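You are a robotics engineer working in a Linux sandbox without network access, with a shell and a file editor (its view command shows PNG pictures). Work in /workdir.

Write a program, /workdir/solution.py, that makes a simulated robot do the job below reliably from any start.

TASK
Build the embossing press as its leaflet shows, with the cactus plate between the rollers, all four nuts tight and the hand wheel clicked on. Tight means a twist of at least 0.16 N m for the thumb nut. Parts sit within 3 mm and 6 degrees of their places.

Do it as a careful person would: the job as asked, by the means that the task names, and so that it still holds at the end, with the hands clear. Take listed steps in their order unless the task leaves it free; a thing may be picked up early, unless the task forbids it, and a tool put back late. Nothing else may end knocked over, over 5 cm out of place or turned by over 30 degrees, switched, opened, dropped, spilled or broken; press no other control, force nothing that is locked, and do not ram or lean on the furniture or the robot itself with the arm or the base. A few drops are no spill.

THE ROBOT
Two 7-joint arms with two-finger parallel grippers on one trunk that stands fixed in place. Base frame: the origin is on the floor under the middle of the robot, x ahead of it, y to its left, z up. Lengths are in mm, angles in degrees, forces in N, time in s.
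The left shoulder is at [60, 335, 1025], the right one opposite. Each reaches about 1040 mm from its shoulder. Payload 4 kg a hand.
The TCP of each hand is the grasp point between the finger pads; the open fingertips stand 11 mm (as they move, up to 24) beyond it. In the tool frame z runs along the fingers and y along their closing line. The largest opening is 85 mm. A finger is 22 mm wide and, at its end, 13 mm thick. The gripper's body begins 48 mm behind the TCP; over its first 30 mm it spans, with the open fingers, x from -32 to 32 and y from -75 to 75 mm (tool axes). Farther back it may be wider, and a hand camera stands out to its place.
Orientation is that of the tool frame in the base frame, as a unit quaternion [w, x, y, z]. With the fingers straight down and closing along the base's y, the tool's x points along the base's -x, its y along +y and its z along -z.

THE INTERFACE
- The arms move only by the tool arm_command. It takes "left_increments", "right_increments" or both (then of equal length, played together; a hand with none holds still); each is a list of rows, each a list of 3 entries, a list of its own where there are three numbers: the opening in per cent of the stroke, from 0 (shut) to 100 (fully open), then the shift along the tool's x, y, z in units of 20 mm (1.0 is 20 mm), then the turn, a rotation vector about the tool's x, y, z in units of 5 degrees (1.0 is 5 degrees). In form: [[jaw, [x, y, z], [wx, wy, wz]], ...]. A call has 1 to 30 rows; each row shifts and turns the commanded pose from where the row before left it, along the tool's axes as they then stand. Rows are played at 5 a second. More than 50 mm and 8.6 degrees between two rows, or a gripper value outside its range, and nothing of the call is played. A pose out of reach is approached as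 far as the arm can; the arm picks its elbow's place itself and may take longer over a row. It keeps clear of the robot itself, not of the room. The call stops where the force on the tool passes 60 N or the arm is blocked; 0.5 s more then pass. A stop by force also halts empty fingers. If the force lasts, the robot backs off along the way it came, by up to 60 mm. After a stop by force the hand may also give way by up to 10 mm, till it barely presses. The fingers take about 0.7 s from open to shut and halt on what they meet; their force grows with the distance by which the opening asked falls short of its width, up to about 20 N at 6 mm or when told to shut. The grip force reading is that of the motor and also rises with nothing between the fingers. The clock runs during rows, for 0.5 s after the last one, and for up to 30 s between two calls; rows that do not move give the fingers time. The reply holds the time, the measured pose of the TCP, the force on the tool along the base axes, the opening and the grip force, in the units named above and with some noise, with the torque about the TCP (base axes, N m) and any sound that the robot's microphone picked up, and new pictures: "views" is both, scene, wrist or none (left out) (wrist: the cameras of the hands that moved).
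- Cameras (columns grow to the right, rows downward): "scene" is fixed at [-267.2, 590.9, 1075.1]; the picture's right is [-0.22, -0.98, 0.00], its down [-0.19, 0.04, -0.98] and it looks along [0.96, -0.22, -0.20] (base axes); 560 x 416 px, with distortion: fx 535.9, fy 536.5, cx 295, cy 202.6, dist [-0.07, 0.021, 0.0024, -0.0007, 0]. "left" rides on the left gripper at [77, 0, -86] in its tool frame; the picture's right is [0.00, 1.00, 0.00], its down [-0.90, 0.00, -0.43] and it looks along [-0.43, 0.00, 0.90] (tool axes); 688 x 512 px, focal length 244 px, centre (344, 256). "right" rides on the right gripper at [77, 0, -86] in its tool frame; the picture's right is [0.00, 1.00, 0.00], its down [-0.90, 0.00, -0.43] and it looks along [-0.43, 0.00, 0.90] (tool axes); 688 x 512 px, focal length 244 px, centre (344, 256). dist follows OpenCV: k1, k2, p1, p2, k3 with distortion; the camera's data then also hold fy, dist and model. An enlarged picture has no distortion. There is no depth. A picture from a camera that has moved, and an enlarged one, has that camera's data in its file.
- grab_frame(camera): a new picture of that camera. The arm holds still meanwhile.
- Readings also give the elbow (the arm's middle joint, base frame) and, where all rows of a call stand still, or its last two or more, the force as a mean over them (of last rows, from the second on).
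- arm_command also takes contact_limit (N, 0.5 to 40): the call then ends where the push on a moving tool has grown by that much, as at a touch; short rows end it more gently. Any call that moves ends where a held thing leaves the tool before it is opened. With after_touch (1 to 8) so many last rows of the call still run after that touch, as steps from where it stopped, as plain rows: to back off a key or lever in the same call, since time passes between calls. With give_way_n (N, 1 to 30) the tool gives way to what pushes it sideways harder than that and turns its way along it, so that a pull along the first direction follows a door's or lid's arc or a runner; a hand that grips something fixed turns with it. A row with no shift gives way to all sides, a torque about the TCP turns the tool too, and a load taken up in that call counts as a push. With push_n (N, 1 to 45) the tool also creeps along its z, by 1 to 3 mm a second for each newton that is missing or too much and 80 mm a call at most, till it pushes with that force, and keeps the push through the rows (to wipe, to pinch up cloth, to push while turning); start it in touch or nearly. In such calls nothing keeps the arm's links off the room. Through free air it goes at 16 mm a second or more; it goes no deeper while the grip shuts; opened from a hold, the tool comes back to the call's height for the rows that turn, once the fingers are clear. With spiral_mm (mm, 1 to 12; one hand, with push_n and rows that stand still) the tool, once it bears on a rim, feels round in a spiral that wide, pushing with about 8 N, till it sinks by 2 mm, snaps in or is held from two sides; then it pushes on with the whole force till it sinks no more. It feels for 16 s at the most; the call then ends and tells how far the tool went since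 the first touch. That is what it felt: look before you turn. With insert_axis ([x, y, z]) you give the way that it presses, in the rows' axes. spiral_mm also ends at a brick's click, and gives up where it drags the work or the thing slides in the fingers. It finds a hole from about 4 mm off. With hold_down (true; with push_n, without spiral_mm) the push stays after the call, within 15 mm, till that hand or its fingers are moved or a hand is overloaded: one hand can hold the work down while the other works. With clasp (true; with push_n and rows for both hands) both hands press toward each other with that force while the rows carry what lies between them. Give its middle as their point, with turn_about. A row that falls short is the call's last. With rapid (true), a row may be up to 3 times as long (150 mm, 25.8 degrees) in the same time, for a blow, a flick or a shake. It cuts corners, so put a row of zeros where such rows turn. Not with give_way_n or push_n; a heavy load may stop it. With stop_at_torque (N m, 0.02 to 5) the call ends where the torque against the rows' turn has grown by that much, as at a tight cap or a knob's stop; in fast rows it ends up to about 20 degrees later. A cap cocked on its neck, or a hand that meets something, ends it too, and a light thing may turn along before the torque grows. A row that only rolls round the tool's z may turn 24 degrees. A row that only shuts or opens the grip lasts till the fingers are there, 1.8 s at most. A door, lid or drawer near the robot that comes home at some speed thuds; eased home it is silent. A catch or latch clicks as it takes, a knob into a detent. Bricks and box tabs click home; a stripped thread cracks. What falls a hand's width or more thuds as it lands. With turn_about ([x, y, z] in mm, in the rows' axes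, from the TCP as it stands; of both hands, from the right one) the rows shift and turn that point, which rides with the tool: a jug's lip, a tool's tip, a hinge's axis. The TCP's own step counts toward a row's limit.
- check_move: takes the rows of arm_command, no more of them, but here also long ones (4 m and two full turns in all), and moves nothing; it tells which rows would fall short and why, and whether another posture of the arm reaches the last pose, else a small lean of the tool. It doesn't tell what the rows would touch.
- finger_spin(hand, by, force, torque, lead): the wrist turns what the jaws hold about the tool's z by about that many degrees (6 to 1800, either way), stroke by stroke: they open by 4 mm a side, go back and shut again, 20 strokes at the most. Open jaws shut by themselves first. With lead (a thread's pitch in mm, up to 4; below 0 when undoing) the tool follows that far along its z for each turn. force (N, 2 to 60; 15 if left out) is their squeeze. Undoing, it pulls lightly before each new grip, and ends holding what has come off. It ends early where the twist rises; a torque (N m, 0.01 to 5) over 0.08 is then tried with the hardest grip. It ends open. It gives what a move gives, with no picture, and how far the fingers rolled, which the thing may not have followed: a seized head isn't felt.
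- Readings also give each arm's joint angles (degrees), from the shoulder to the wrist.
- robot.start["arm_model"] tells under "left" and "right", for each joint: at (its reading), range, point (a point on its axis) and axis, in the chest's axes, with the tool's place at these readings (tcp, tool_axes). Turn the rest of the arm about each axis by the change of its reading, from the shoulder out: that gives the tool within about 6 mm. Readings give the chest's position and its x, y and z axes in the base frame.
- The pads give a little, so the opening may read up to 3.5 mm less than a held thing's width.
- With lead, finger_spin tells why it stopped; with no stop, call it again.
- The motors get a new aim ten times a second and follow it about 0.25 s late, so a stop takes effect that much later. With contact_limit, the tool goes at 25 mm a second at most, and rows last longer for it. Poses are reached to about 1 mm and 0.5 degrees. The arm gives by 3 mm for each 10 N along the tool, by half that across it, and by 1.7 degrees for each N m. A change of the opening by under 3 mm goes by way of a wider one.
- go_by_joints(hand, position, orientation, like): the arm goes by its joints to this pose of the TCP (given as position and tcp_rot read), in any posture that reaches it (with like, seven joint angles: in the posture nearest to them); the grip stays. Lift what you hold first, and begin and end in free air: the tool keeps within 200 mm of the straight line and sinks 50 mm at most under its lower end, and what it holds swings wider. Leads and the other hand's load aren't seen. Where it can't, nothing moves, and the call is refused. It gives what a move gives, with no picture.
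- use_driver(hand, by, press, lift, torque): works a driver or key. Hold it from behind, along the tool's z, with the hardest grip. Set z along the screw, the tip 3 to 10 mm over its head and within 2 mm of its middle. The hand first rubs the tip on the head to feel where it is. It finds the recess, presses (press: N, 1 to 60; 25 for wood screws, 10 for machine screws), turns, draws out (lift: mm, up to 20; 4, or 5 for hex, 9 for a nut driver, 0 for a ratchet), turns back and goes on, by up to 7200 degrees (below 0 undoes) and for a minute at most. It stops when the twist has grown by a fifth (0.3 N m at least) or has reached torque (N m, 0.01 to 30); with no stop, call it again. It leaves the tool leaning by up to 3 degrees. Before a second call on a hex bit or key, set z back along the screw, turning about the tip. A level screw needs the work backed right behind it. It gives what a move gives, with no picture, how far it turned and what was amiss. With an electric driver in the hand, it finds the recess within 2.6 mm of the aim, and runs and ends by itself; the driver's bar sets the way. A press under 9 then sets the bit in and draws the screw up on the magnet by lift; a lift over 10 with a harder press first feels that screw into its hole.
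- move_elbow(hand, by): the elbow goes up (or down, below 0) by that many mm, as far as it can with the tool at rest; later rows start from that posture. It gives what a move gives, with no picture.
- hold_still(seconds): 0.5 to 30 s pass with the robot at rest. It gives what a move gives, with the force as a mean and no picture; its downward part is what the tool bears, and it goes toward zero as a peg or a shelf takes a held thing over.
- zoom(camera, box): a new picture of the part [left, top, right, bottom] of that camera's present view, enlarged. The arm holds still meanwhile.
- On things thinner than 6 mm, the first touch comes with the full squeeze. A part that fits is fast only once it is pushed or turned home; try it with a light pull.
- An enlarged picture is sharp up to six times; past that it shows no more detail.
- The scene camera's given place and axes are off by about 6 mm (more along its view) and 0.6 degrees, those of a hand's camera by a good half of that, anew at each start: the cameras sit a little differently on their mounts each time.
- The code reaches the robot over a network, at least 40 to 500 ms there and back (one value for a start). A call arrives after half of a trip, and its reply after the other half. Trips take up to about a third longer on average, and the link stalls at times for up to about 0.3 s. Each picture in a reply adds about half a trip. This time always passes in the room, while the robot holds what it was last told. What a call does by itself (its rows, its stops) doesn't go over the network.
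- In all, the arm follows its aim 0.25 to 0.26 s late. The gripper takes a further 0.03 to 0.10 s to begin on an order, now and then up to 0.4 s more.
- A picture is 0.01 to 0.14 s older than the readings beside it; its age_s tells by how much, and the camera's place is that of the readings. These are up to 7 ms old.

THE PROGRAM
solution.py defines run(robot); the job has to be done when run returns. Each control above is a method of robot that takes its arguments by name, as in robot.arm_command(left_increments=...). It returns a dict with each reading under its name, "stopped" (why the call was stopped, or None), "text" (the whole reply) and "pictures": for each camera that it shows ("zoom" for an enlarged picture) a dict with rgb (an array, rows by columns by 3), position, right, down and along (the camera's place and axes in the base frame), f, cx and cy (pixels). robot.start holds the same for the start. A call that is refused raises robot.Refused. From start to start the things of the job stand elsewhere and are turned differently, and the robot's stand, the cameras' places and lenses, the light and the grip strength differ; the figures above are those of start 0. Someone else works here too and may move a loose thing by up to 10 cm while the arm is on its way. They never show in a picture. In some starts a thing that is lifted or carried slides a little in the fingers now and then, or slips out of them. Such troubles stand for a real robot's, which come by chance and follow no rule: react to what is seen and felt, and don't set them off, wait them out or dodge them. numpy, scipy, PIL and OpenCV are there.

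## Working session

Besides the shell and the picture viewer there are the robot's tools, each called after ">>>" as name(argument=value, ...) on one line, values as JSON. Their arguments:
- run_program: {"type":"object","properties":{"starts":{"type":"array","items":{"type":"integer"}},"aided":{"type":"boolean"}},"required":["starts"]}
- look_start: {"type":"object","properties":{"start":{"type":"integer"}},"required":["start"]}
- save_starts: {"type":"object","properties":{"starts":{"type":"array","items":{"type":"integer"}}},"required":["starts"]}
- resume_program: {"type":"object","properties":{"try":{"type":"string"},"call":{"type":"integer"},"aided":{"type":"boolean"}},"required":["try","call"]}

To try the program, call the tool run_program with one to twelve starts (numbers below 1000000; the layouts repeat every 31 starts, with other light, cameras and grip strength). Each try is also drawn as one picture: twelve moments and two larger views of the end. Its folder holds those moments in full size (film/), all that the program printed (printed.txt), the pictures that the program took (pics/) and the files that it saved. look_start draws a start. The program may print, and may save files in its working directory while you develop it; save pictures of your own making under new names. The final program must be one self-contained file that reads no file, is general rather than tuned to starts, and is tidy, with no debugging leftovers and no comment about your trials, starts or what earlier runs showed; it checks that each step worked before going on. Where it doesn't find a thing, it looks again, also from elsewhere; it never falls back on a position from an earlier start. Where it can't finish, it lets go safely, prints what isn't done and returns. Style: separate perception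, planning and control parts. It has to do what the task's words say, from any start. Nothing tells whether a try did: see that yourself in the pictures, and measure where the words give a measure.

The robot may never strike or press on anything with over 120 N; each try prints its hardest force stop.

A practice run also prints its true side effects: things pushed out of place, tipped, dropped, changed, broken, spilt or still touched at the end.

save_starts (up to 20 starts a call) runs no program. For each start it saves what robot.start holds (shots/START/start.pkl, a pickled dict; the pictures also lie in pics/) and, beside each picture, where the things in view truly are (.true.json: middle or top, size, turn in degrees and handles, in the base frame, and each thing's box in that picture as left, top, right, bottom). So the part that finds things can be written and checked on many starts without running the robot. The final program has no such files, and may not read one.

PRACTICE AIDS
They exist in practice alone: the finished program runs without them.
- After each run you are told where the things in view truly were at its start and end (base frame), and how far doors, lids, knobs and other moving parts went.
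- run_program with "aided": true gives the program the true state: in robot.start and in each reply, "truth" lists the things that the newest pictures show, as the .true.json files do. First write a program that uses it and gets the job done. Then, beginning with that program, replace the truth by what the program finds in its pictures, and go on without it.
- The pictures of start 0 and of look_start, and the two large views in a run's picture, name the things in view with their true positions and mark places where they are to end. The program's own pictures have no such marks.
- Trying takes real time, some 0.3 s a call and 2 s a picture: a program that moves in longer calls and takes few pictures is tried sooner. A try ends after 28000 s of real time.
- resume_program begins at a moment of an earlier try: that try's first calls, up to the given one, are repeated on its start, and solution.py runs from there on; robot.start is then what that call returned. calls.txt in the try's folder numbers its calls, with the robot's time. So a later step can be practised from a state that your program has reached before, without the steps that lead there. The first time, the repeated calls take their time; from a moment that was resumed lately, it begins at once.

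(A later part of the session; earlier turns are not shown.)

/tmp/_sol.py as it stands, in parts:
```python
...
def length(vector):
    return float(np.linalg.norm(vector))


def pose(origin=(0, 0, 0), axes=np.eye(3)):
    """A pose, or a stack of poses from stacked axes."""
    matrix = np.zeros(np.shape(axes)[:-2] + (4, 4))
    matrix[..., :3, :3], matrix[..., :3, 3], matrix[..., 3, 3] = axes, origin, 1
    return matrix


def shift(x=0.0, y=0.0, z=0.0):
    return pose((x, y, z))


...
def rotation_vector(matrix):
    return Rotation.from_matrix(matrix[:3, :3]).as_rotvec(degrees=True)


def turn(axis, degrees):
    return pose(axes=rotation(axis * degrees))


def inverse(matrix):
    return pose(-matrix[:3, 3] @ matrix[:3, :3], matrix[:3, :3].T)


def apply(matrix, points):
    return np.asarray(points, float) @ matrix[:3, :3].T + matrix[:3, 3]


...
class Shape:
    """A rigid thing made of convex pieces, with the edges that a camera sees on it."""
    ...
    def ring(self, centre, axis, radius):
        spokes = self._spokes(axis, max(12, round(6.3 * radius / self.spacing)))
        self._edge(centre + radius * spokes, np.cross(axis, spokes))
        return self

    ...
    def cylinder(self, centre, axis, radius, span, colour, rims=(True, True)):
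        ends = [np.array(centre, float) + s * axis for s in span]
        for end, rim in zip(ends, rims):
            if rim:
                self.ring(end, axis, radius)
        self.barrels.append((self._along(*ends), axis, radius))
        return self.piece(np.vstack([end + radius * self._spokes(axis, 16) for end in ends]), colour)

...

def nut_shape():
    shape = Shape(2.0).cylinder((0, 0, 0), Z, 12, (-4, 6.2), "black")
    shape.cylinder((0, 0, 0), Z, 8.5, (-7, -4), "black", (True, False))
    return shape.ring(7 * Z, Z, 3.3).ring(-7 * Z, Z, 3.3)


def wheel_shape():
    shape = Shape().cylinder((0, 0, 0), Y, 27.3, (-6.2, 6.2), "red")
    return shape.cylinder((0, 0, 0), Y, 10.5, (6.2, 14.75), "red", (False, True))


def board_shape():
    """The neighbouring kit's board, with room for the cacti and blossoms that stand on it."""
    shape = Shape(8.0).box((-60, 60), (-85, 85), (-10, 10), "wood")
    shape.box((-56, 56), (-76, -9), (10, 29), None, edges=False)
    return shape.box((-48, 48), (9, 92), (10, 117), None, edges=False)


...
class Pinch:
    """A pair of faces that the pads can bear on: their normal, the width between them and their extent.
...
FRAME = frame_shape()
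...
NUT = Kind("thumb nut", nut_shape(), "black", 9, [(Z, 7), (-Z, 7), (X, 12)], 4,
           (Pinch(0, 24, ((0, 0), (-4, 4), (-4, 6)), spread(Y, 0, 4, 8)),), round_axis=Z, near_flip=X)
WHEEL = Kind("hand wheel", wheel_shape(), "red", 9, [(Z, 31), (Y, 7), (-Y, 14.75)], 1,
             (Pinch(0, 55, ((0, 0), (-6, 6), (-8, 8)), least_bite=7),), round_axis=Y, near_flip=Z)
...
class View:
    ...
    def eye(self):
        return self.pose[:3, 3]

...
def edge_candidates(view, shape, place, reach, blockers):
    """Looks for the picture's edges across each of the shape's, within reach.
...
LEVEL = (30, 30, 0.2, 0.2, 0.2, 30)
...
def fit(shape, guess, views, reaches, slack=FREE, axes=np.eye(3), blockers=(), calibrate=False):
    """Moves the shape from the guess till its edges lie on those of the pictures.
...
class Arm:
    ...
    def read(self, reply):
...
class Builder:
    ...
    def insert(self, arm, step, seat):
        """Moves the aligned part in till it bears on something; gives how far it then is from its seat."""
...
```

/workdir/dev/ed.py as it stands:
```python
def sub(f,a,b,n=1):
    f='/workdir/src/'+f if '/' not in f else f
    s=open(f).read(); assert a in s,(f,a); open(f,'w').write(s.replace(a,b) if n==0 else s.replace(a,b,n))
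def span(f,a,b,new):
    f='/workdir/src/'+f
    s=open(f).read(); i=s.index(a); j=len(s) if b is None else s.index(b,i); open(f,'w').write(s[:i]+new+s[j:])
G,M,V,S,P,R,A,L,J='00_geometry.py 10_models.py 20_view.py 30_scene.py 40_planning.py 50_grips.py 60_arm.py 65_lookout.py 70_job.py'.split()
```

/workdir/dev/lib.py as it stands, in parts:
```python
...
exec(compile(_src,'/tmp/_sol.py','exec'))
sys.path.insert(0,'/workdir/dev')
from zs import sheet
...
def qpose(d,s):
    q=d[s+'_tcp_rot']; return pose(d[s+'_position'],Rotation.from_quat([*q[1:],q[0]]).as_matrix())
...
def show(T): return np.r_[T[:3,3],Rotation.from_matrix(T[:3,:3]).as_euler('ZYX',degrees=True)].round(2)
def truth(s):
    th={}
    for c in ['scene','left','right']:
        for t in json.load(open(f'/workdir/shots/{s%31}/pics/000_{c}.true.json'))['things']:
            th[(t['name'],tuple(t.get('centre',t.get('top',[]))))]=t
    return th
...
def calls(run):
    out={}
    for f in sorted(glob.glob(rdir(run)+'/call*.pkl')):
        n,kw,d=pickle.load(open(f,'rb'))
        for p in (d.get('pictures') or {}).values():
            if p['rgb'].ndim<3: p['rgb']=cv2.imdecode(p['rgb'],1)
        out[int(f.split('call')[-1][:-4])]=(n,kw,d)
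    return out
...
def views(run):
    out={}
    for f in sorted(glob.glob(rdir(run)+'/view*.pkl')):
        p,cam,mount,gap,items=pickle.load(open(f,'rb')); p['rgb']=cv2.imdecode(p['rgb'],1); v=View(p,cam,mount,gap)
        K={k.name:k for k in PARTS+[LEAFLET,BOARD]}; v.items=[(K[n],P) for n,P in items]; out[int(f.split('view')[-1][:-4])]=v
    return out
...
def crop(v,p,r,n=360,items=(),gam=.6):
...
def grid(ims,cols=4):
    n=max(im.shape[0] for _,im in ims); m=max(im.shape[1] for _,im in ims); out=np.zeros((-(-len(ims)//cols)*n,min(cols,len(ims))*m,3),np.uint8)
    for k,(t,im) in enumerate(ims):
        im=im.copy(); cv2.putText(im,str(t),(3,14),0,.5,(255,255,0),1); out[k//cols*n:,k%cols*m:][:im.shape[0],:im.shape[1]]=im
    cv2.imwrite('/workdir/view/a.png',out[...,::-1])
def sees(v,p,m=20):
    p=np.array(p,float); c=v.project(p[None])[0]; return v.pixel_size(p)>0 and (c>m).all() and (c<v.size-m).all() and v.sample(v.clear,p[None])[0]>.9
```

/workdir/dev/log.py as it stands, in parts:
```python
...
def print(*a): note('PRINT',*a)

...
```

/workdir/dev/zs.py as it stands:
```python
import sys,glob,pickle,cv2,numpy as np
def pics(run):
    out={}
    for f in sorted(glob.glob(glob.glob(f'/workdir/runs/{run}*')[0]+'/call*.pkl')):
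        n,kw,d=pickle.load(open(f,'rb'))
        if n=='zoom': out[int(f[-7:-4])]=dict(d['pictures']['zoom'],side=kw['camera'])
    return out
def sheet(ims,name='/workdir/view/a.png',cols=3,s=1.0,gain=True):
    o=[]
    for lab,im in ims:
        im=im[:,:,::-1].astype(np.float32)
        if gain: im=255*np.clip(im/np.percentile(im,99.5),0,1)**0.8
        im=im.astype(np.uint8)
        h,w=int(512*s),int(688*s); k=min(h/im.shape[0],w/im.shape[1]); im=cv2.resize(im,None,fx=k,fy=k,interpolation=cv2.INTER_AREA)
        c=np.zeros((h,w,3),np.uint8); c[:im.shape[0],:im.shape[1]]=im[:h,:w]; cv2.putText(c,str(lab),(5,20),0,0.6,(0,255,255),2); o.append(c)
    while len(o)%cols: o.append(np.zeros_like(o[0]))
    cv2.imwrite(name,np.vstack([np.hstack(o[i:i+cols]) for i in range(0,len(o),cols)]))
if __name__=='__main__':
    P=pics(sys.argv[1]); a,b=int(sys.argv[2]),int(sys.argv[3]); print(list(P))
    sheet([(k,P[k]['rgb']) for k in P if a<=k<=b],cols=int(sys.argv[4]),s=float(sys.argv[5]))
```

View /workdir/view/a.png

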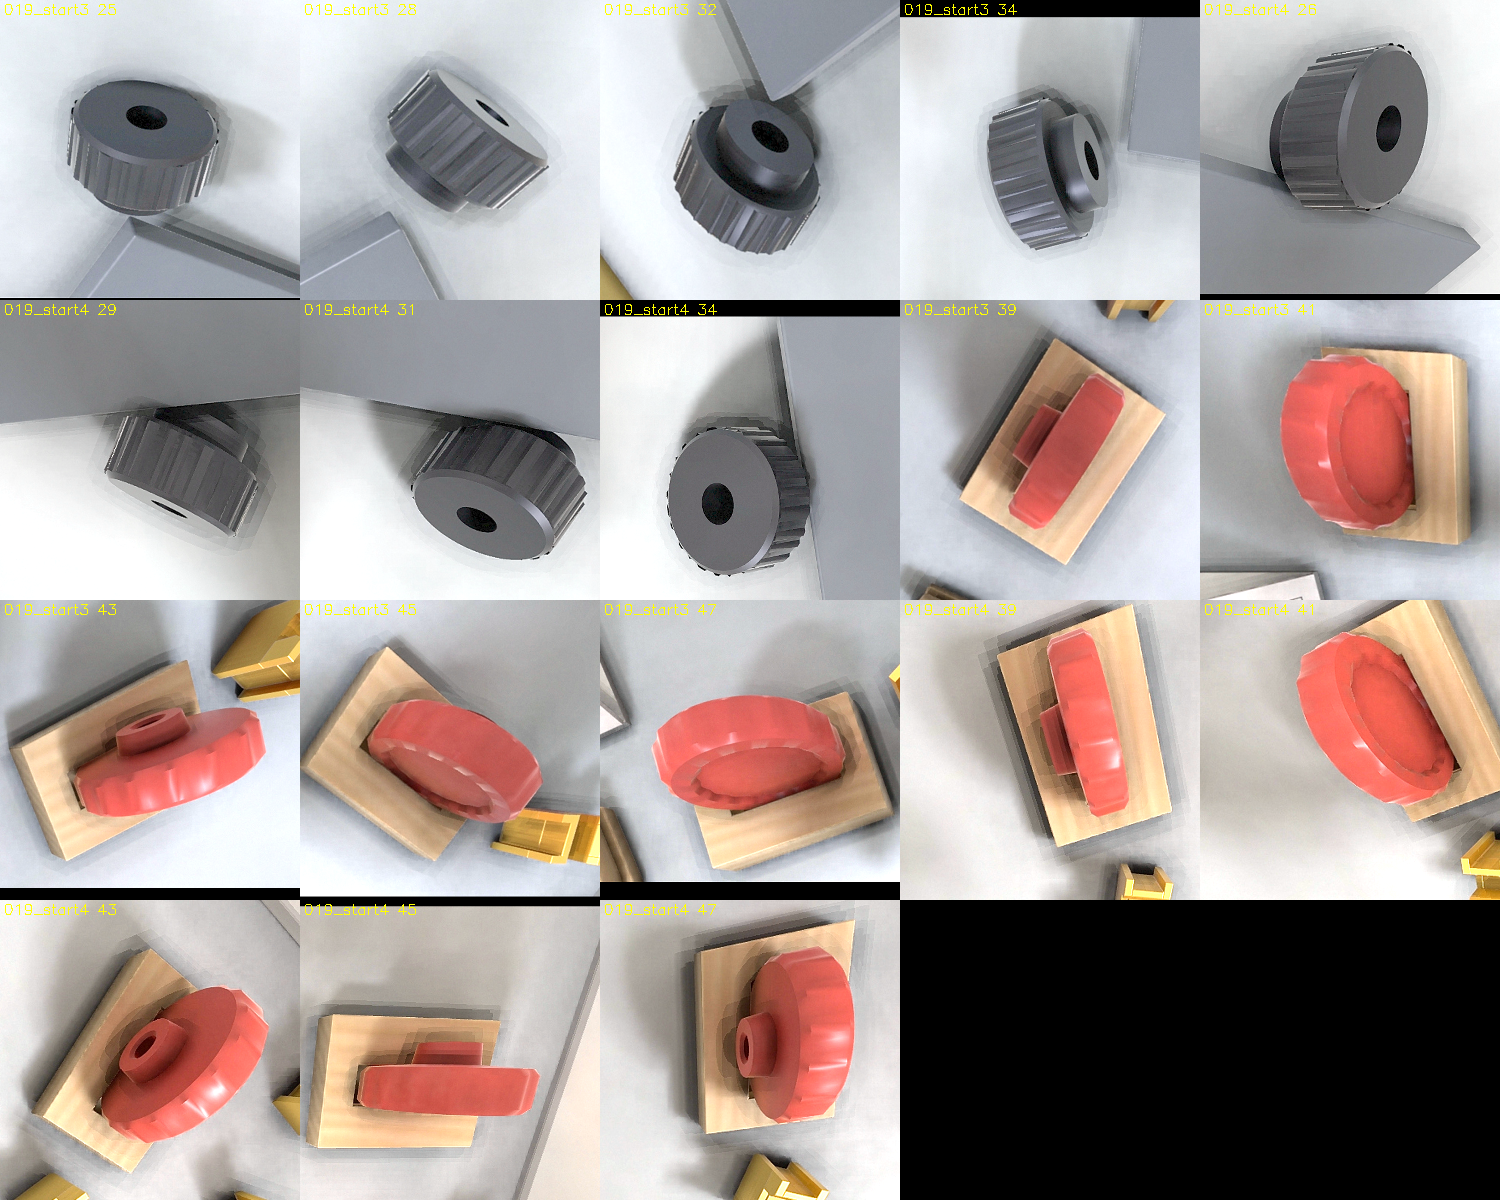

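```bash
cd /workdir; export OMP_NUM_THREADS=1 OPENBLAS_NUM_THREADS=1; cat > /tmp/fitp.py <<'E'
import sys; sys.path.insert(0,'/workdir/dev')
from lib import *
def nut(p):
    s=Shape(1.5).cylinder((0,0,0),Z,p['R'],(p['lo'],p['hi']),'black',(True,False))
    s.ring(p['hi']*Z,Z,p['Rc'])
    s.cylinder((0,0,0),Z,p['top'],(p['hi'],7),'black',(False,True))
    s.cylinder((0,0,0),Z,p['col'],(-7,p['lo']),'black',(True,False))
    return s.ring(7*Z,Z,p['hole']).ring(-7*Z,Z,p['hole'])
def sharp(shape,place,vs):
    tot=0;n=0
    for v in vs:
        f=fit(shape,place,[v],(1,.6),(.7,.7,.7,.5,.5,.5))
        pts,ac,off,cl=edge_candidates(v,shape,f.place,1,())
        tot+=(cl*np.exp(-.5*(off/.25)**2)).max(1).sum(); n+=len(pts)
    return tot/n
if sys.argv[1]=='nut':
    V=views('019_start3'); V2=views('018_start18'); V4=views('019_start4')
    sets=[([V[i] for i in (25,28,32,34)],pose((-319,192.5,12),Rotation.from_euler('ZYX',[16.9,-89.9,-.6],degrees=True).as_matrix())),([V2[i] for i in (307,309,311)],shift(-234,97,7))]
    p=dict(R=12,lo=-3,hi=6.2,Rc=12.01,top=11.2,col=7.5,hole=3.3)
    places=[]
    for vs,g in sets:
        fs=[fit(nut(p),g@t,vs,(4,2,1,1)) for t in (np.eye(4),turn(X,180))]; f=max(fs,key=lambda f:f.support); places.append(f.place); print(show(f.place),f.support)
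    for it in range(2):
        for k,st in (('lo',.4),('col',.3),('R',.15),('top',.2),('hi',.25),('Rc',.2),('hole',.15)):
            sc=[(np.mean([sharp(nut({**p,k:p[k]+d*st}),P,vs) for (vs,_),P in zip(sets,places)]),p[k]+d*st) for d in range(-3,4)]
            p[k]=max(sc)[1]; print(k,round(p[k],2),np.round([s for s,_ in sc],3))
        places=[fit(nut(p),P,vs,(2,1,1)).place for (vs,_),P in zip(sets,places)]; print([show(P) for P in places])
    grid([(0,crop(v,P[:3,3],18,330,[(nut(p),fit(nut(p),P,[v],(1,.6),(.7,.7,.7,.5,.5,.5)).place)])) for (vs,_),P in zip(sets,places) for v in vs],4)
else:
    def wheel(p):
        s=Shape(2.5).cylinder((0,0,0),Y,p['R'],(p['f'],p['b']),'red',(False,False))
        s.ring(-7*Y,Y,p['Rf']).ring(7*Y,Y,p['Rb']).ring(-7*Y,Y,p['dish'])
        s.cylinder((0,0,0),Y,p['hub'],(7,p['end']),'red',(False,True))
        return s.ring(p['end']*Y,Y,p['bore'])
    V=views('019_start3'); V4=views('019_start4')
    sets=[([V[i] for i in (39,41,43,45,47)],shift(263.6,110,31)@turn(Z,-7)),([V4[i] for i in (39,41,43,45,47)],shift(309.7,68,31)@turn(Z,3))]
    p=dict(R=27.3,f=-5.5,b=5.5,Rf=25,Rb=25,dish=20,hub=10.5,end=14.75,bore=4.2)
    places=[]
    for vs,g in sets:
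        fs=[fit(wheel(p),g@t,vs,(10,5,2,1,1)) for t in (np.eye(4),turn(Z,180))]; f=max(fs,key=lambda f:f.support); places.append(f.place); print(show(f.place),f.support)
    for it in range(2):
        for k,st in (('R',.4),('Rf',.7),('Rb',.7),('dish',.7),('hub',.35),('end',.4),('bore',.25),('f',.5),('b',.5)):
            sc=[(np.mean([sharp(wheel({**p,k:p[k]+d*st}),P,vs) for (vs,_),P in zip(sets,places)]),p[k]+d*st) for d in range(-3,4)]
            p[k]=max(sc)[1]; print(k,round(p[k],2),np.round([s for s,_ in sc],3))
        places=[fit(wheel(p),P,vs,(2,1,1)).place for (vs,_),P in zip(sets,places)]; print([show(P) for P in places])
    grid([(0,crop(v,P[:3,3],36,360,[(wheel(p),fit(wheel(p),P,[v],(1,.6),(.7,.7,.7,.5,.5,.5)).place)],.9)) for (vs,_),P in zip(sets,places) for v in vs],5)
E
python3 /tmp/fitp.py nut | tail -9; cp view/a.png view/b.png;  python3 /tmp/fitp.py wheel | tail -11
```

```text
[array([-319.1 ,  192.48,   13.19,   17.69,  -89.48,    0.68]), array([-233.47,   96.81,    9.96,    0.  ,    0.42,   -1.34])]
lo -2.2 [0.56 0.57 0.59 0.59 0.57 0.56 0.55]
col 8.1 [0.55 0.56 0.57 0.59 0.58 0.57 0.55]
R 12.15 [0.58 0.59 0.59 0.59 0.58 0.56 0.53]
top 11.0 [0.52 0.56 0.59 0.59 0.57 0.55 0.55]
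hi 6.2 [0.53 0.54 0.56 0.59 0.59 0.56 0.51]
Rc 11.81 [0.51 0.52 0.57 0.59 0.58 0.55 0.51]
hole 3.3 [0.56 0.57 0.58 0.59 0.59 0.58 0.56]
[array([-319.1 ,  192.48,   13.18,   17.71,  -89.46,    0.68]), array([-233.48,   96.81,    9.94,    0.  ,    0.43,   -1.29])]
[array([263.58, 108.66,  33.31,  -6.12,   0.  ,   0.38]), array([ 312.46,   58.79,   30.61, -177.3 ,   -0.  ,   -0.09])]
R 26.9 [0.36 0.36 0.37 0.39 0.37 0.36 0.34]
Rf 25.7 [0.31 0.32 0.36 0.39 0.33 0.3  0.29]
Rb 25.7 [0.35 0.34 0.35 0.39 0.39 0.34 0.31]
dish 20.7 [0.36 0.36 0.38 0.39 0.35 0.34 0.34]
hub 10.15 [0.38 0.38 0.38 0.39 0.39 0.39 0.38]
end 14.75 [0.37 0.38 0.38 0.39 0.39 0.37 0.37]
bore 5.2 [0.39 0.39 0.39 0.39 0.39 0.39 0.39]
f -7.5 [0.4  0.41 0.41 0.39 0.39 0.38 0.38]
b 6.0 [0.38 0.39 0.4  0.41 0.4  0.38 0.37]
[array([263.59, 108.86,  32.62,  -5.98,  -0.  ,   0.94]), array([ 312.63,   58.82,   29.48, -177.38,   -0.  ,    0.56])]
```

View /workdir/view/a.png

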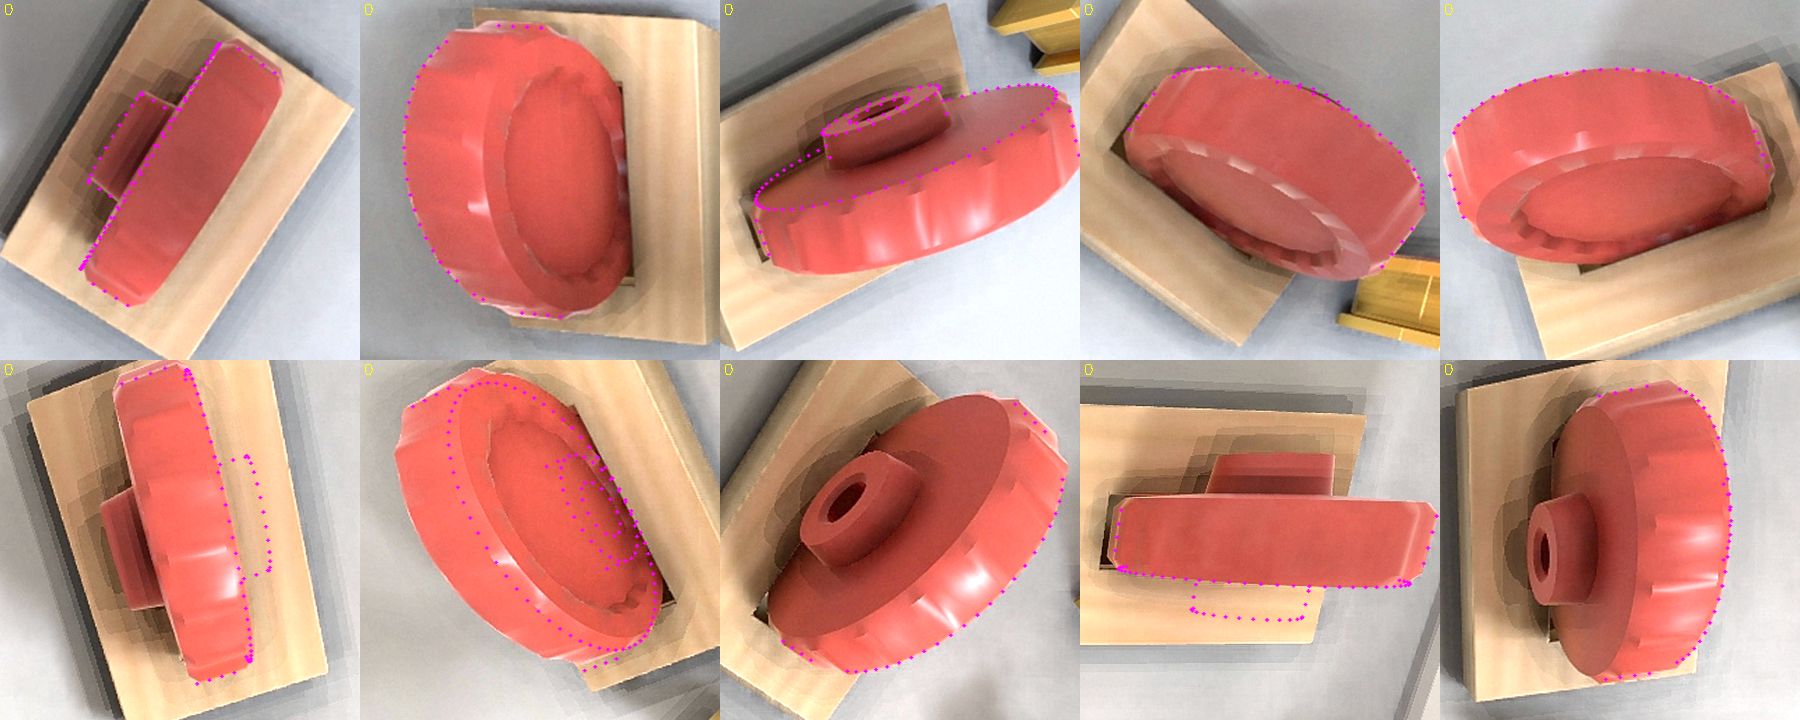

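```bash
cd /workdir; export OMP_NUM_THREADS=1 OPENBLAS_NUM_THREADS=1; python3 - <<'E'
import re
s=open('/tmp/fitp.py').read()
s=s.replace("(.7,.7,.7,.5,.5,.5)","(.7,.7,.05,.1,.1,.3)").replace("fit(nut(p),P,vs,(2,1,1))","fit(nut(p),P,vs,(2,1,1),LEVEL)").replace("fit(nut(p),g@t,vs,(4,2,1,1))","fit(nut(p),g@t,vs,(4,2,1,1),LEVEL)")
s=s.replace("(-319,192.5,12)","(-319,192.5,12.2)").replace("lo=-3,hi=6.2,Rc=12.01,top=11.2,col=7.5,hole=3.3","lo=-2.2,hi=6.2,Rc=12.1,top=11.2,col=8.1,hole=3.3")
s=s.replace("""s=Shape(2.5).cylinder((0,0,0),Y,p['R'],(p['f'],p['b']),'red',(False,False))
        s.ring(-7*Y,Y,p['Rf']).ring(7*Y,Y,p['Rb']).ring(-7*Y,Y,p['dish'])""","""s=Shape(2.5).cylinder((0,0,0),Y,p['R'],(p['f']+1.5,5.5),'red',(False,False)).cylinder((0,0,0),Y,p['Rf'],(p['f'],7),'red')
        s.barrels.pop(); s.ring(p['f']*Y,Y,p['dish'])""")
s=s.replace("R=27.3,f=-5.5,b=5.5,Rf=25,Rb=25,dish=20,","R=27.3,f=-7,Rf=26,dish=21,").replace("(('R',.4),('Rf',.7),('Rb',.7),('dish',.7),('hub',.35),('end',.4),('bore',.25),('f',.5),('b',.5))","(('Rf',.3),('f',.3),('R',.3),('dish',.5),('hub',.25),('end',.3),('bore',.25))")
s=s.replace("fs=[fit(wheel(p),g@t,vs,(10,5,2,1,1)) for t in (np.eye(4),turn(Z,180))]","fs=[fit(wheel(p),g,vs,(10,5,2,1,1),LEVEL)]").replace("shift(309.7,68,31)","shift(312,58.5,31)").replace("fit(wheel(p),P,vs,(2,1,1))","fit(wheel(p),P,vs,(2,1,1),LEVEL)")
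open('/tmp/fitp.py','w').write(s)
E
python3 /tmp/fitp.py nut | tail -8; cp view/a.png view/b.png;  python3 /tmp/fitp.py wheel | tail -8; python3 -c "
import cv2,numpy as np
a=cv2.imread('/workdir/view/a.png');b=cv2.imread('/workdir/view/b.png'); a=cv2.resize(a,None,fx=b.shape[1]/a.shape[1],fy=b.shape[1]/a.shape[1],interpolation=cv2.INTER_AREA); cv2.imwrite('/workdir/view/a.png',np.vstack([a,b]))"
```

```text
lo -2.2 [0.55 0.57 0.57 0.58 0.58 0.57 0.56]
col 8.1 [0.54 0.56 0.57 0.58 0.57 0.56 0.54]
R 12.3 [0.56 0.57 0.57 0.58 0.59 0.57 0.54]
top 11.2 [0.49 0.53 0.57 0.59 0.56 0.54 0.56]
hi 6.2 [0.54 0.56 0.57 0.59 0.58 0.55 0.52]
Rc 12.1 [0.52 0.54 0.58 0.59 0.56 0.52 0.47]
hole 3.45 [0.56 0.57 0.59 0.59 0.58 0.56 0.54]
[array([-319.11,  192.6 ,   12.3 ,   18.39,  -89.77,   -0.11]), array([-233.97,   96.78,    7.34,    2.16,    0.07,   -0.29])]
Rf 25.7 [0.32 0.35 0.38 0.39 0.38 0.35 0.32]
f -7.3 [0.33 0.36 0.39 0.39 0.39 0.36 0.33]
R 27.6 [0.37 0.38 0.38 0.39 0.4  0.39 0.38]
dish 20.5 [0.37 0.38 0.38 0.4  0.4  0.38 0.37]
hub 10.0 [0.38 0.39 0.4  0.4  0.39 0.39 0.38]
end 14.75 [0.36 0.38 0.39 0.4  0.38 0.36 0.35]
bore 5.2 [0.39 0.39 0.4  0.4  0.4  0.4  0.4 ]
[array([264.  , 109.15,  31.69,  -6.2 ,   0.  ,  -0.01]), array([312.49,  58.88,  29.73,   2.66,   0.  ,  -0.5 ])]
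```

View /workdir/view/a.png

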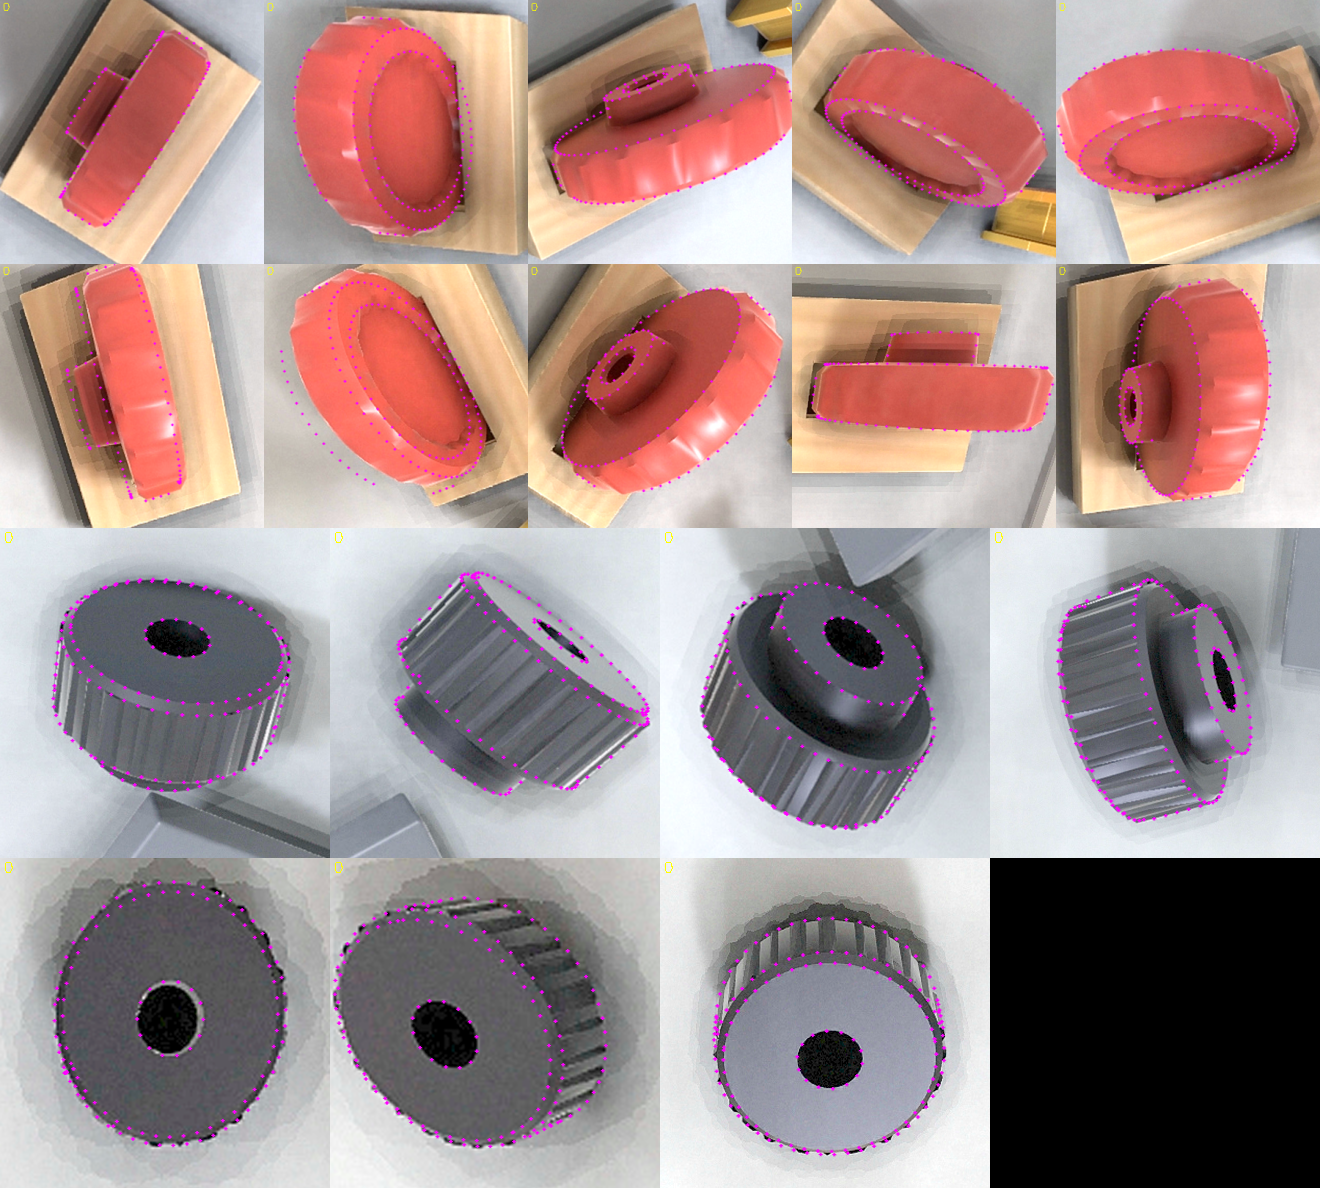

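```bash
cd /workdir; export OMP_NUM_THREADS=1 OPENBLAS_NUM_THREADS=1; grep -a "calibration" runs/01[79]_*/log.txt; grep -a "^#\(3[5-9]\|4[0-7]\) " runs/019_start4/log.txt | cut -c1-230; python3 - <<'E'
import sys; sys.path.insert(0,'dev')
from lib import *
for r in ('019_start4','019_start3'):
  V=views(r)
  for i,v in V.items():
    if sees(v,(0,0,40)):
        f=fit(FRAME,np.eye(4),[v],(10,6,4,2,1),(10,10,.6,.1,.1,1)); print(r,i,show(f.place),round(f.support,2),f.count)
E
```

```text
runs/017_start11/log.txt:calibration left [-2.2 -1.0 0.0 0.3 0.0 0.0] [-4.0 0.1 -2.5 -0.2 0.6 -0.0] 0.709585829049502 1329
runs/017_start18/log.txt:calibration left [-3.5 -5.3 -0.1 0.2 0.0 0.0] [-4.6 2.6 0.2 0.1 0.0 -0.2] 0.7472374315904251 1326
runs/017_start2/log.txt:calibration right [-1.9 1.0 -0.1 0.1 -0.0 0.0] [-0.6 -0.7 -3.1 -0.3 -0.3 -0.1] 0.714984256883488 1286
runs/017_start23/log.txt:calibration left [-2.5 -1.5 -0.1 -0.1 0.0 0.0] [-4.5 0.9 -0.2 0.1 0.3 -0.0] 0.7378015434604798 1324
runs/017_start5/log.txt:calibration right [2.2 -1.6 0.0 -0.3 0.0 -0.0] [0.7 -0.3 9.1 0.3 0.5 0.5] 0.7202501336945365 1320
runs/019_start3/log.txt:calibration left [-2.1 0.2 0.0 -0.3 0.0 0.0] [2.5 1.1 0.6 0.5 -0.0 0.2] 0.707443034004944 1349
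runs/019_start4/log.txt:calibration left [-1.4 -4.8 0.1 -1.2 0.0 0.0] [-4.1 5.0 -5.1 1.2 0.1 -0.1] 0.7337716929556006 1319
#35 go_by_joints {'hand': 'left'} t=111.1 r1.2 c44 [392.8, 737.2, 879.5] F[-0.2, -0.2, 0.2] T[0.02, -0.02, 0.07] gap 84.7 j7 -1.8 j6 72.4 
#36 go_by_joints {'hand': 'left'} t=113.7 r1.6 c44 [434.7, 365.5, 882.4] F[-0.4, -0.8, -0.3] T[-0.02, -0.02, 0.03] gap 84.7 j7 -33.7 j6 47.6 
#37 go_by_joints {'hand': 'left'} t=118.9 r3.7 c44 [702.7, 303.6, 887.2] F[0.2, 0.2, -0.3] T[-0.03, 0.02, -0.01] gap 84.7 j7 55.0 j6 77.2 
#38 go_by_joints {'hand': 'left'} t=119.9 r0.7 c44 [703.3, 302.3, 862.6] F[-0.3, -0.4, 1.1] T[-0.02, 0.01, 0.03] gap 84.7 j7 55.6 j6 73.9 
#39 zoom {} t=None r1.3 c44  
#40 go_by_joints {'hand': 'left'} t=122.0 r1.2 c44 [643.3, 239.8, 830.8] F[-0.6, -0.2, 0.3] T[0.0, 0.02, -0.03] gap 84.7 j7 47.6 j6 53.5 
#41 zoom {} t=None r0.9 c44  
#42 go_by_joints {'hand': 'left'} t=124.4 r1.5 c44 [703.5, 331.8, 819.7] F[-1.2, 0.2, 0.1] T[-0.05, 0.01, 0.0] gap 84.7 j7 20.7 j6 59.8 
#43 zoom {} t=None r0.9 c44  
#44 go_by_joints {'hand': 'left'} t=129.3 r3.0 c45 [639.5, 245.8, 821.1] F[-0.2, -0.6, -0.3] T[-0.02, -0.02, -0.01] gap 84.7 j7 -57.0 j6 40.9 
#45 zoom {} t=None r1.3 c45  
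#46 go_by_joints {'hand': 'left'} t=135.8 r3.8 c45 [773.0, 319.6, 847.1] F[0.1, 0.2, 0.3] T[0.0, -0.01, -0.01] gap 84.7 j7 48.5 j6 74.8 
#47 zoom {} t=None r0.9 c45  
019_start4 3 [ 8.81  7.27 -4.26  0.47  0.14 -0.11] 0.76 191
019_start4 5 [-2.04  0.18 -4.42 -0.54  0.09  0.02] 0.76 284
019_start4 7 [-2.34 -3.18 -6.18 -0.15  0.31 -0.01] 0.65 382
019_start4 9 [ 3.26 -4.49 -2.87 -0.2   0.1  -0.06] 0.79 278
019_start4 11 [ 3.69 -6.77 -1.24 -0.32  0.26  0.14] 0.68 380
019_start4 14 [-6.77 -1.39  1.98 -0.23  0.5   0.14] 0.76 289
019_start3 3 [ 1.23  1.95 -1.06  0.06 -0.13  0.02] 0.71 398
019_start3 5 [ 0.12  1.98  0.04 -0.08  0.01  0.32] 0.7 380
019_start3 7 [-3.67  3.15  0.02  0.41  0.25  0.09] 0.68 284
019_start3 9 [-4.23  2.87  0.61  0.16  0.04  0.14] 0.71 409
019_start3 11 [-4.16 -1.04  0.37  0.11 -0.06  0.04] 0.69 277
019_start3 13 [ 0.89  0.13 -0.34 -0.15 -0.06  0.12] 0.74 266
```

```bash
cd /workdir; export OMP_NUM_THREADS=1 OPENBLAS_NUM_THREADS=1; python3 - <<'E'
import sys; sys.path.insert(0,'dev')
from ed import *
span(M,'def nut_shape','def board_shape','''def nut_shape():
    shape = Shape(2.0).cylinder((0, 0, 0), Z, 12.2, (-2.2, 6.2), "black")
    shape.cylinder((0, 0, 0), Z, 11.2, (6.2, 7), "black", (False, True))
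    shape.cylinder((0, 0, 0), Z, 8.1, (-7, -2.2), "black", (True, False))
    return shape.ring(7 * Z, Z, 3.4).ring(-7 * Z, Z, 3.4)


def wheel_shape():
    shape = Shape().cylinder((0, 0, 0), Y, 27.5, (-5.3, 5.3), "red", (False, False))
    shape.cylinder((0, 0, 0), Y, 25.8, (-7.1, 7.1), "red").barrels.pop()
    shape.cylinder((0, 0, 0), Y, 10, (7.1, 14.75), "red", (False, True))
    return shape.ring(14.75 * Y, Y, 4.5)


''')
sub(M,'(Pinch(0, 24, ((0, 0), (-4, 4), (-4, 6))','(Pinch(0, 24, ((0, 0), (-4, 4), (-2, 6))')
E
python3 - <<'E'
import sys; sys.path.insert(0,'dev')
from lib import *
for r,g in (('019_start4',shift(312,58.5,31)@turn(Z,3)),('019_start3',shift(263.6,110,31)@turn(Z,-7))):
  V=views(r)
  for i in (39,41,43,45,47):
        f=fit(WHEEL.shape,g,[V[i]],(10,6,4,2,1),(10,10,.01,.01,.01,5)); f2=fit(WHEEL.shape,f.place,[V[i]],(4,2,1,1)); print(r,i,show(f.place)[:4],round(f.support,2),f.count,show(f2.place),round(f2.support,2),V[i].eye.round())
  f=fit(WHEEL.shape,g,[V[i] for i in (39,41,43,45,47)],(10,6,4,2,1,1)); print(show(f.place),f.support)
  f=fit(WHEEL.shape,g,[V[i] for i in (39,41,43,45,47)],(10,6,4,2,1,1),calibrate=True); print(show(f.place),f.support,show(f.mount))
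E
grep -a "^#\([0-9]\|1[0-4]\) " runs/019_start4/log.txt | cut -c1-200
```

```text
019_start4 39 [313.79  57.83  31.     3.  ] 0.79 90 [313.33  57.78  28.03   3.    -0.     0.35] 0.84 [309.  65. 205.]
019_start4 41 [313.58  53.71  31.     5.19] 0.6 78 [314.82  57.93  25.51   2.84   0.04  -0.59] 0.77 [309. -36. 173.]
019_start4 43 [311.19  60.99  31.     1.93] 0.78 116 [312.11  59.72  29.19   2.81   0.    -0.41] 0.86 [257. 151. 172.]
019_start4 45 [310.46  59.52  31.     2.07] 0.87 63 [311.36  59.41  29.73   1.95  -0.    -0.39] 0.9 [207.  61. 172.]
019_start4 47 [312.78  59.61  31.     3.39] 0.79 112 [312.18  58.56  28.79   2.78  -0.    -0.52] 0.85 [344. 124. 190.]
[312.95  58.58  27.95   2.76   0.     0.06] 0.8651302906962474
[311.73  59.32  26.11   3.55  -0.     0.56] 0.8640430323930975 [ 1.18  2.23  2.76 -1.05 -0.28  0.47]
019_start3 39 [264.31 109.24  31.    -5.85] 0.84 67 [264.31 109.21  32.75  -5.86  -0.    -0.34] 0.87 [264. 114. 199.]
019_start3 41 [263.84 109.    31.    -6.32] 0.75 77 [263.86 108.55  31.83  -6.45  -0.     0.72] 0.75 [263.  15. 166.]
019_start3 43 [264.08 108.31  31.    -5.98] 0.76 106 [263.08 109.03  32.34  -6.44   0.     0.86] 0.82 [178. 164. 166.]
019_start3 45 [264.31 109.44  31.    -6.44] 0.8 87 [263.67 109.19  32.31  -6.41   0.     0.94] 0.82 [179.  65. 166.]
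019_start3 47 [264.3  109.69  31.    -6.37] 0.7 80 [265.75 108.15  34.36  -7.53   0.05   4.77] 0.64 [315.  28. 166.]
[263.95 109.07  32.2   -6.29  -0.01   0.99] 0.8036275930921503
[263.58 109.23  31.42  -6.07  -0.01   0.97] 0.8061303985861646 [-0.63  0.16  0.8  -0.19  0.15  0.04]
#1 go_by_joints {'hand': 'right'} t=11.7 r6.4 c5 [214.6, -66.6, 1084.2] F[0.5, -0.7, -0.7] T[-0.01, -0.01, 0.0] gap 85.2 j7 1.0 j6 80.4 
#2 go_by_joints {'hand': 'left'} t=17.8 r3.8 c6 [445.0, 356.2, 945.1] F[0.0, 0.5, 0.0] T[-0.02, 0.02, 0.07] gap 84.7 j7 -65.3 j6 53.2 
#3 zoom {} t=None r3.3 c6  
#4 go_by_joints {'hand': 'left'} t=23.1 r2.9 c10 [442.8, 314.8, 917.2] F[0.0, 0.1, -0.8] T[0.0, -0.03, -0.02] gap 84.7 j7 -78.8 j6 49.7 
#5 zoom {} t=None r1.3 c10  
#6 go_by_joints {'hand': 'left'} t=26.4 r1.9 c10 [431.2, 459.2, 937.1] F[-0.3, -0.6, -0.3] T[-0.04, -0.01, 0.02] gap 84.7 j7 -33.5 j6 81.9 
#7 zoom {} t=None r0.9 c10  
#8 go_by_joints {'hand': 'left'} t=30.2 r2.1 c10 [443.9, 327.9, 924.2] F[0.4, -0.7, -0.3] T[0.0, 0.0, 0.01] gap 84.7 j7 21.5 j6 42.6 
#9 zoom {} t=None r1.3 c10  
#10 go_by_joints {'hand': 'left'} t=34.2 r2.3 c10 [409.4, 490.1, 899.1] F[-0.1, 0.0, -0.4] T[0.02, 0.02, 0.04] gap 84.7 j7 80.8 j6 57.3 
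#11 zoom {} t=None r1.0 c10  
#12 go_by_joints {'hand': 'left'} t=36.8 r1.4 c11 [434.6, 365.3, 925.5] F[0.4, 0.3, -0.3] T[-0.03, 0.0, -0.02] gap 84.7 j7 67.8 j6 51.0 
#13 go_by_joints {'hand': 'left'} t=41.4 r3.4 c11 [585.5, 422.7, 1029.7] F[-0.1, 0.7, 0.0] T[0.0, -0.01, 0.01] gap 84.7 j7 145.2 j6 99.8 
#14 zoom {} t=None r1.0 c11  
```

```bash
cd /workdir; export OMP_NUM_THREADS=1 OPENBLAS_NUM_THREADS=1; cat >> dev/lib.py <<'E'
def base_of(run,V=None,C=None,side=None):
    V=V or views(run); C=C or calls(run); out=[]
    for i in sorted(V)[-8:]:
        s=C[i][1]['camera']; d=next(C[j][2] for j in range(i,0,-1) if 'left_position' in C[j][2]); out.append(V[i].pose@inverse(V[i].mount)@inverse(qpose(d,s)))
    return pose(np.mean([o[:3,3] for o in out],0),Rotation.from_matrix([o[:3,:3] for o in out]).mean().as_matrix())
E
python3 - <<'E'
import sys; sys.path.insert(0,'dev')
from lib import *
for s in (4,3):
    r=f'019_start{s}'; V=views(r); B=base_of(r,V); print(show(inverse(B)))
    items=V[max(V)].items
    for k,t in truth(s).items():
        p=apply(B,t['centre']); kk,P=min(items,key=lambda kp:length(kp[1][:3,3]-p)); print(t['name'],p.round(1),(P[:3,3]-p).round(1))
E
```

```text
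[486.99 411.78 740.07 -45.99  -0.96   0.  ]
brass bearing block [241.8  51.7  11.9] [-1.5 -2.2  4.1]
brass bearing block [163.  -52.9  13.2] [-2.4  0.1  2.8]
brass bearing block [290.  -40.8  11.1] [-2.7 -2.7  4.9]
brass bearing block [350.6 -25.6  10.1] [-3.5 -4.5  5.8]
steel roller [-175.2    4.2   23.9] [ 4.2  8.4 -2.8]
black roller [-241.7    1.6   25. ] [ 4.6  0.1 -3.9]
cactus embossing plate [  5.3 112.   18.8] [-1.6 -1.2  0.4]
feed table [-274.5  213.9   14.5] [ 5.7  0.2 -1.6]
yellow cap bar [320.5 232.7  -0.5] [-0.5 -9.  11.9]
feed table [128.9  27.1   5.8] [-1.6  2.2  0.5]
yellow cap bar [-315.6   47.8   10.2] [ 4.5  0.7 -5.1]
thumb nut [-362.1  124.7   13. ] [ 6.   2.6 -6. ]
thumb nut [-262.7  101.    11.3] [ 6.   1.1 -4.3]
thumb nut [-306.7  195.    15.1] [ 3.9  0.2 -8.1]
thumb nut [-257.5  165.4   11.2] [ 5.6 -0.5 -4.2]
red hand wheel [311.8  63.5  25.7] [-2.1 -6.8  5.2]
[590.26 307.32 738.89 -45.45  -0.23  -0.13]
brass bearing block [261.4 -52.9  16. ] [ 1.2 -0.7  0. ]
brass bearing block [333.  113.9  16.1] [ 0.4  0.4 -0.1]
brass bearing block [130.2 -83.6  16.4] [ 0.7 -1.3 -0.4]
brass bearing block [ 211.6 -102.    16. ] [ 0.6 -0.2 -0. ]
steel roller [-201.2  -25.4   22.8] [-1.7 10.6 -1.8]
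black roller [-268.4  -26.6   23.1] [-0.2  0.5 -2.3]
cactus embossing plate [ -0.8 115.5  20.4] [ 2.2 -0.6 -1.3]
feed table [-274.7  233.6   13.7] [1.  0.8 2.3]
yellow cap bar [161.9  17.1   5.5] [ 1.4  0.6 -0.5]
feed table [119.4  25.2  13.7] [ 1.3  0.2 -0.2]
yellow cap bar [-382.7  212.3    8.1] [ 0.1  1.1 -0.4]
thumb nut [-295.5   92.7    9.5] [ 0.3  0.1 -2.5]
thumb nut [-236.1   90.4    9.3] [ 0.8  0.6 -2.3]
thumb nut [-318.9  191.5   13.8] [-0.1  1.  -1.8]
thumb nut [-251.   190.6    9.6] [ 1.5  0.9 -2.6]
red hand wheel [263.7 113.3  31.3] [-0.2 -3.3 -0.3]
```

```bash
cd /workdir; export OMP_NUM_THREADS=1 OPENBLAS_NUM_THREADS=1; python3 - <<'E'
import sys; sys.path.insert(0,'dev')
from lib import *
for r in ('019_start4','019_start3','017_start5','017_start18'):
    C=calls(r); rows=[]
    for i,(n,kw,d) in C.items():
        if n=='go_by_joints':
            q=kw['orientation']; T=pose(kw['position'],Rotation.from_quat([*q[1:],q[0]]).as_matrix()); m=qpose(d,kw['hand'])
            e=np.r_[m[:3,3]-T[:3,3],rotation_vector(m[:3,:3]@T[:3,:3].T)]; rows.append(e)
            if r=='019_start4' and i>20: print(i,e,T[:3,3].round(),d['text'].split('\n')[0][:80] if 0 else '')
    rows=np.array(rows); print(r,rows.mean(0),rows.std(0))
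E
```

```text
21 [ 0.96 -0.31  0.62 -0.09  0.31  0.22] [ 360.  719. 1032.] 
23 [ 0.59  1.23 -0.27 -0.15  0.34  0.14] [422. 739. 800.] 
25 [ 0.33 -0.3   0.3   0.06 -0.17 -0.02] [461. 705. 798.] 
27 [ 0.11 -0.96  0.22 -0.39 -0.19 -0.1 ] [358. 771. 926.] 
28 [-0.24  0.24  0.16 -0.04  0.05  0.03] [359. 770. 818.] 
30 [ 0.29  0.42 -1.17 -0.14 -0.2   0.02] [384. 828. 803.] 
32 [ 0.64 -0.62  0.61 -0.04 -0.32 -0.01] [383. 828. 843.] 
33 [-0.53 -1.11  0.08 -0.11 -0.08 -0.09] [394. 737. 794.] 
35 [-0.24 -0.25  0.79 -0.01 -0.03 -0.09] [393. 737. 879.] 
36 [-0.41  0.26 -0.94 -0.07  0.07 -0.1 ] [435. 365. 883.] 
37 [-0.79  0.1   0.06 -0.1  -0.05  0.02] [703. 303. 887.] 
38 [-0.49 -0.92  0.77 -0.1  -0.05  0.17] [704. 303. 862.] 
40 [-0.37 -0.35  0.5  -0.08 -0.15 -0.1 ] [644. 240. 830.] 
42 [-0.02 -0.3  -0.06 -0.08  0.36 -0.13] [704. 332. 820.] 
44 [ 0.11 -0.47  1.13  0.13  0.07  0.12] [639. 246. 820.] 
46 [ 0.25 -1.17 -0.63 -0.12 -0.04  0.1 ] [773. 321. 848.] 
019_start4 [ 0.03 -0.18 -0.05 -0.03 -0.01  0.01] [0.45 0.61 0.76 0.14 0.15 0.11]
019_start3 [-0.01  0.03 -0.12 -0.02  0.03 -0.02] [0.81 0.72 0.61 0.15 0.17 0.12]
017_start5 [0.05 0.04 0.   0.01 0.01 0.  ] [0.72 0.74 0.66 0.14 0.15 0.17]
017_start18 [-0.17 -0.01 -0.06 -0.01  0.   -0.01] [0.69 0.61 0.78 0.15 0.14 0.14]
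```

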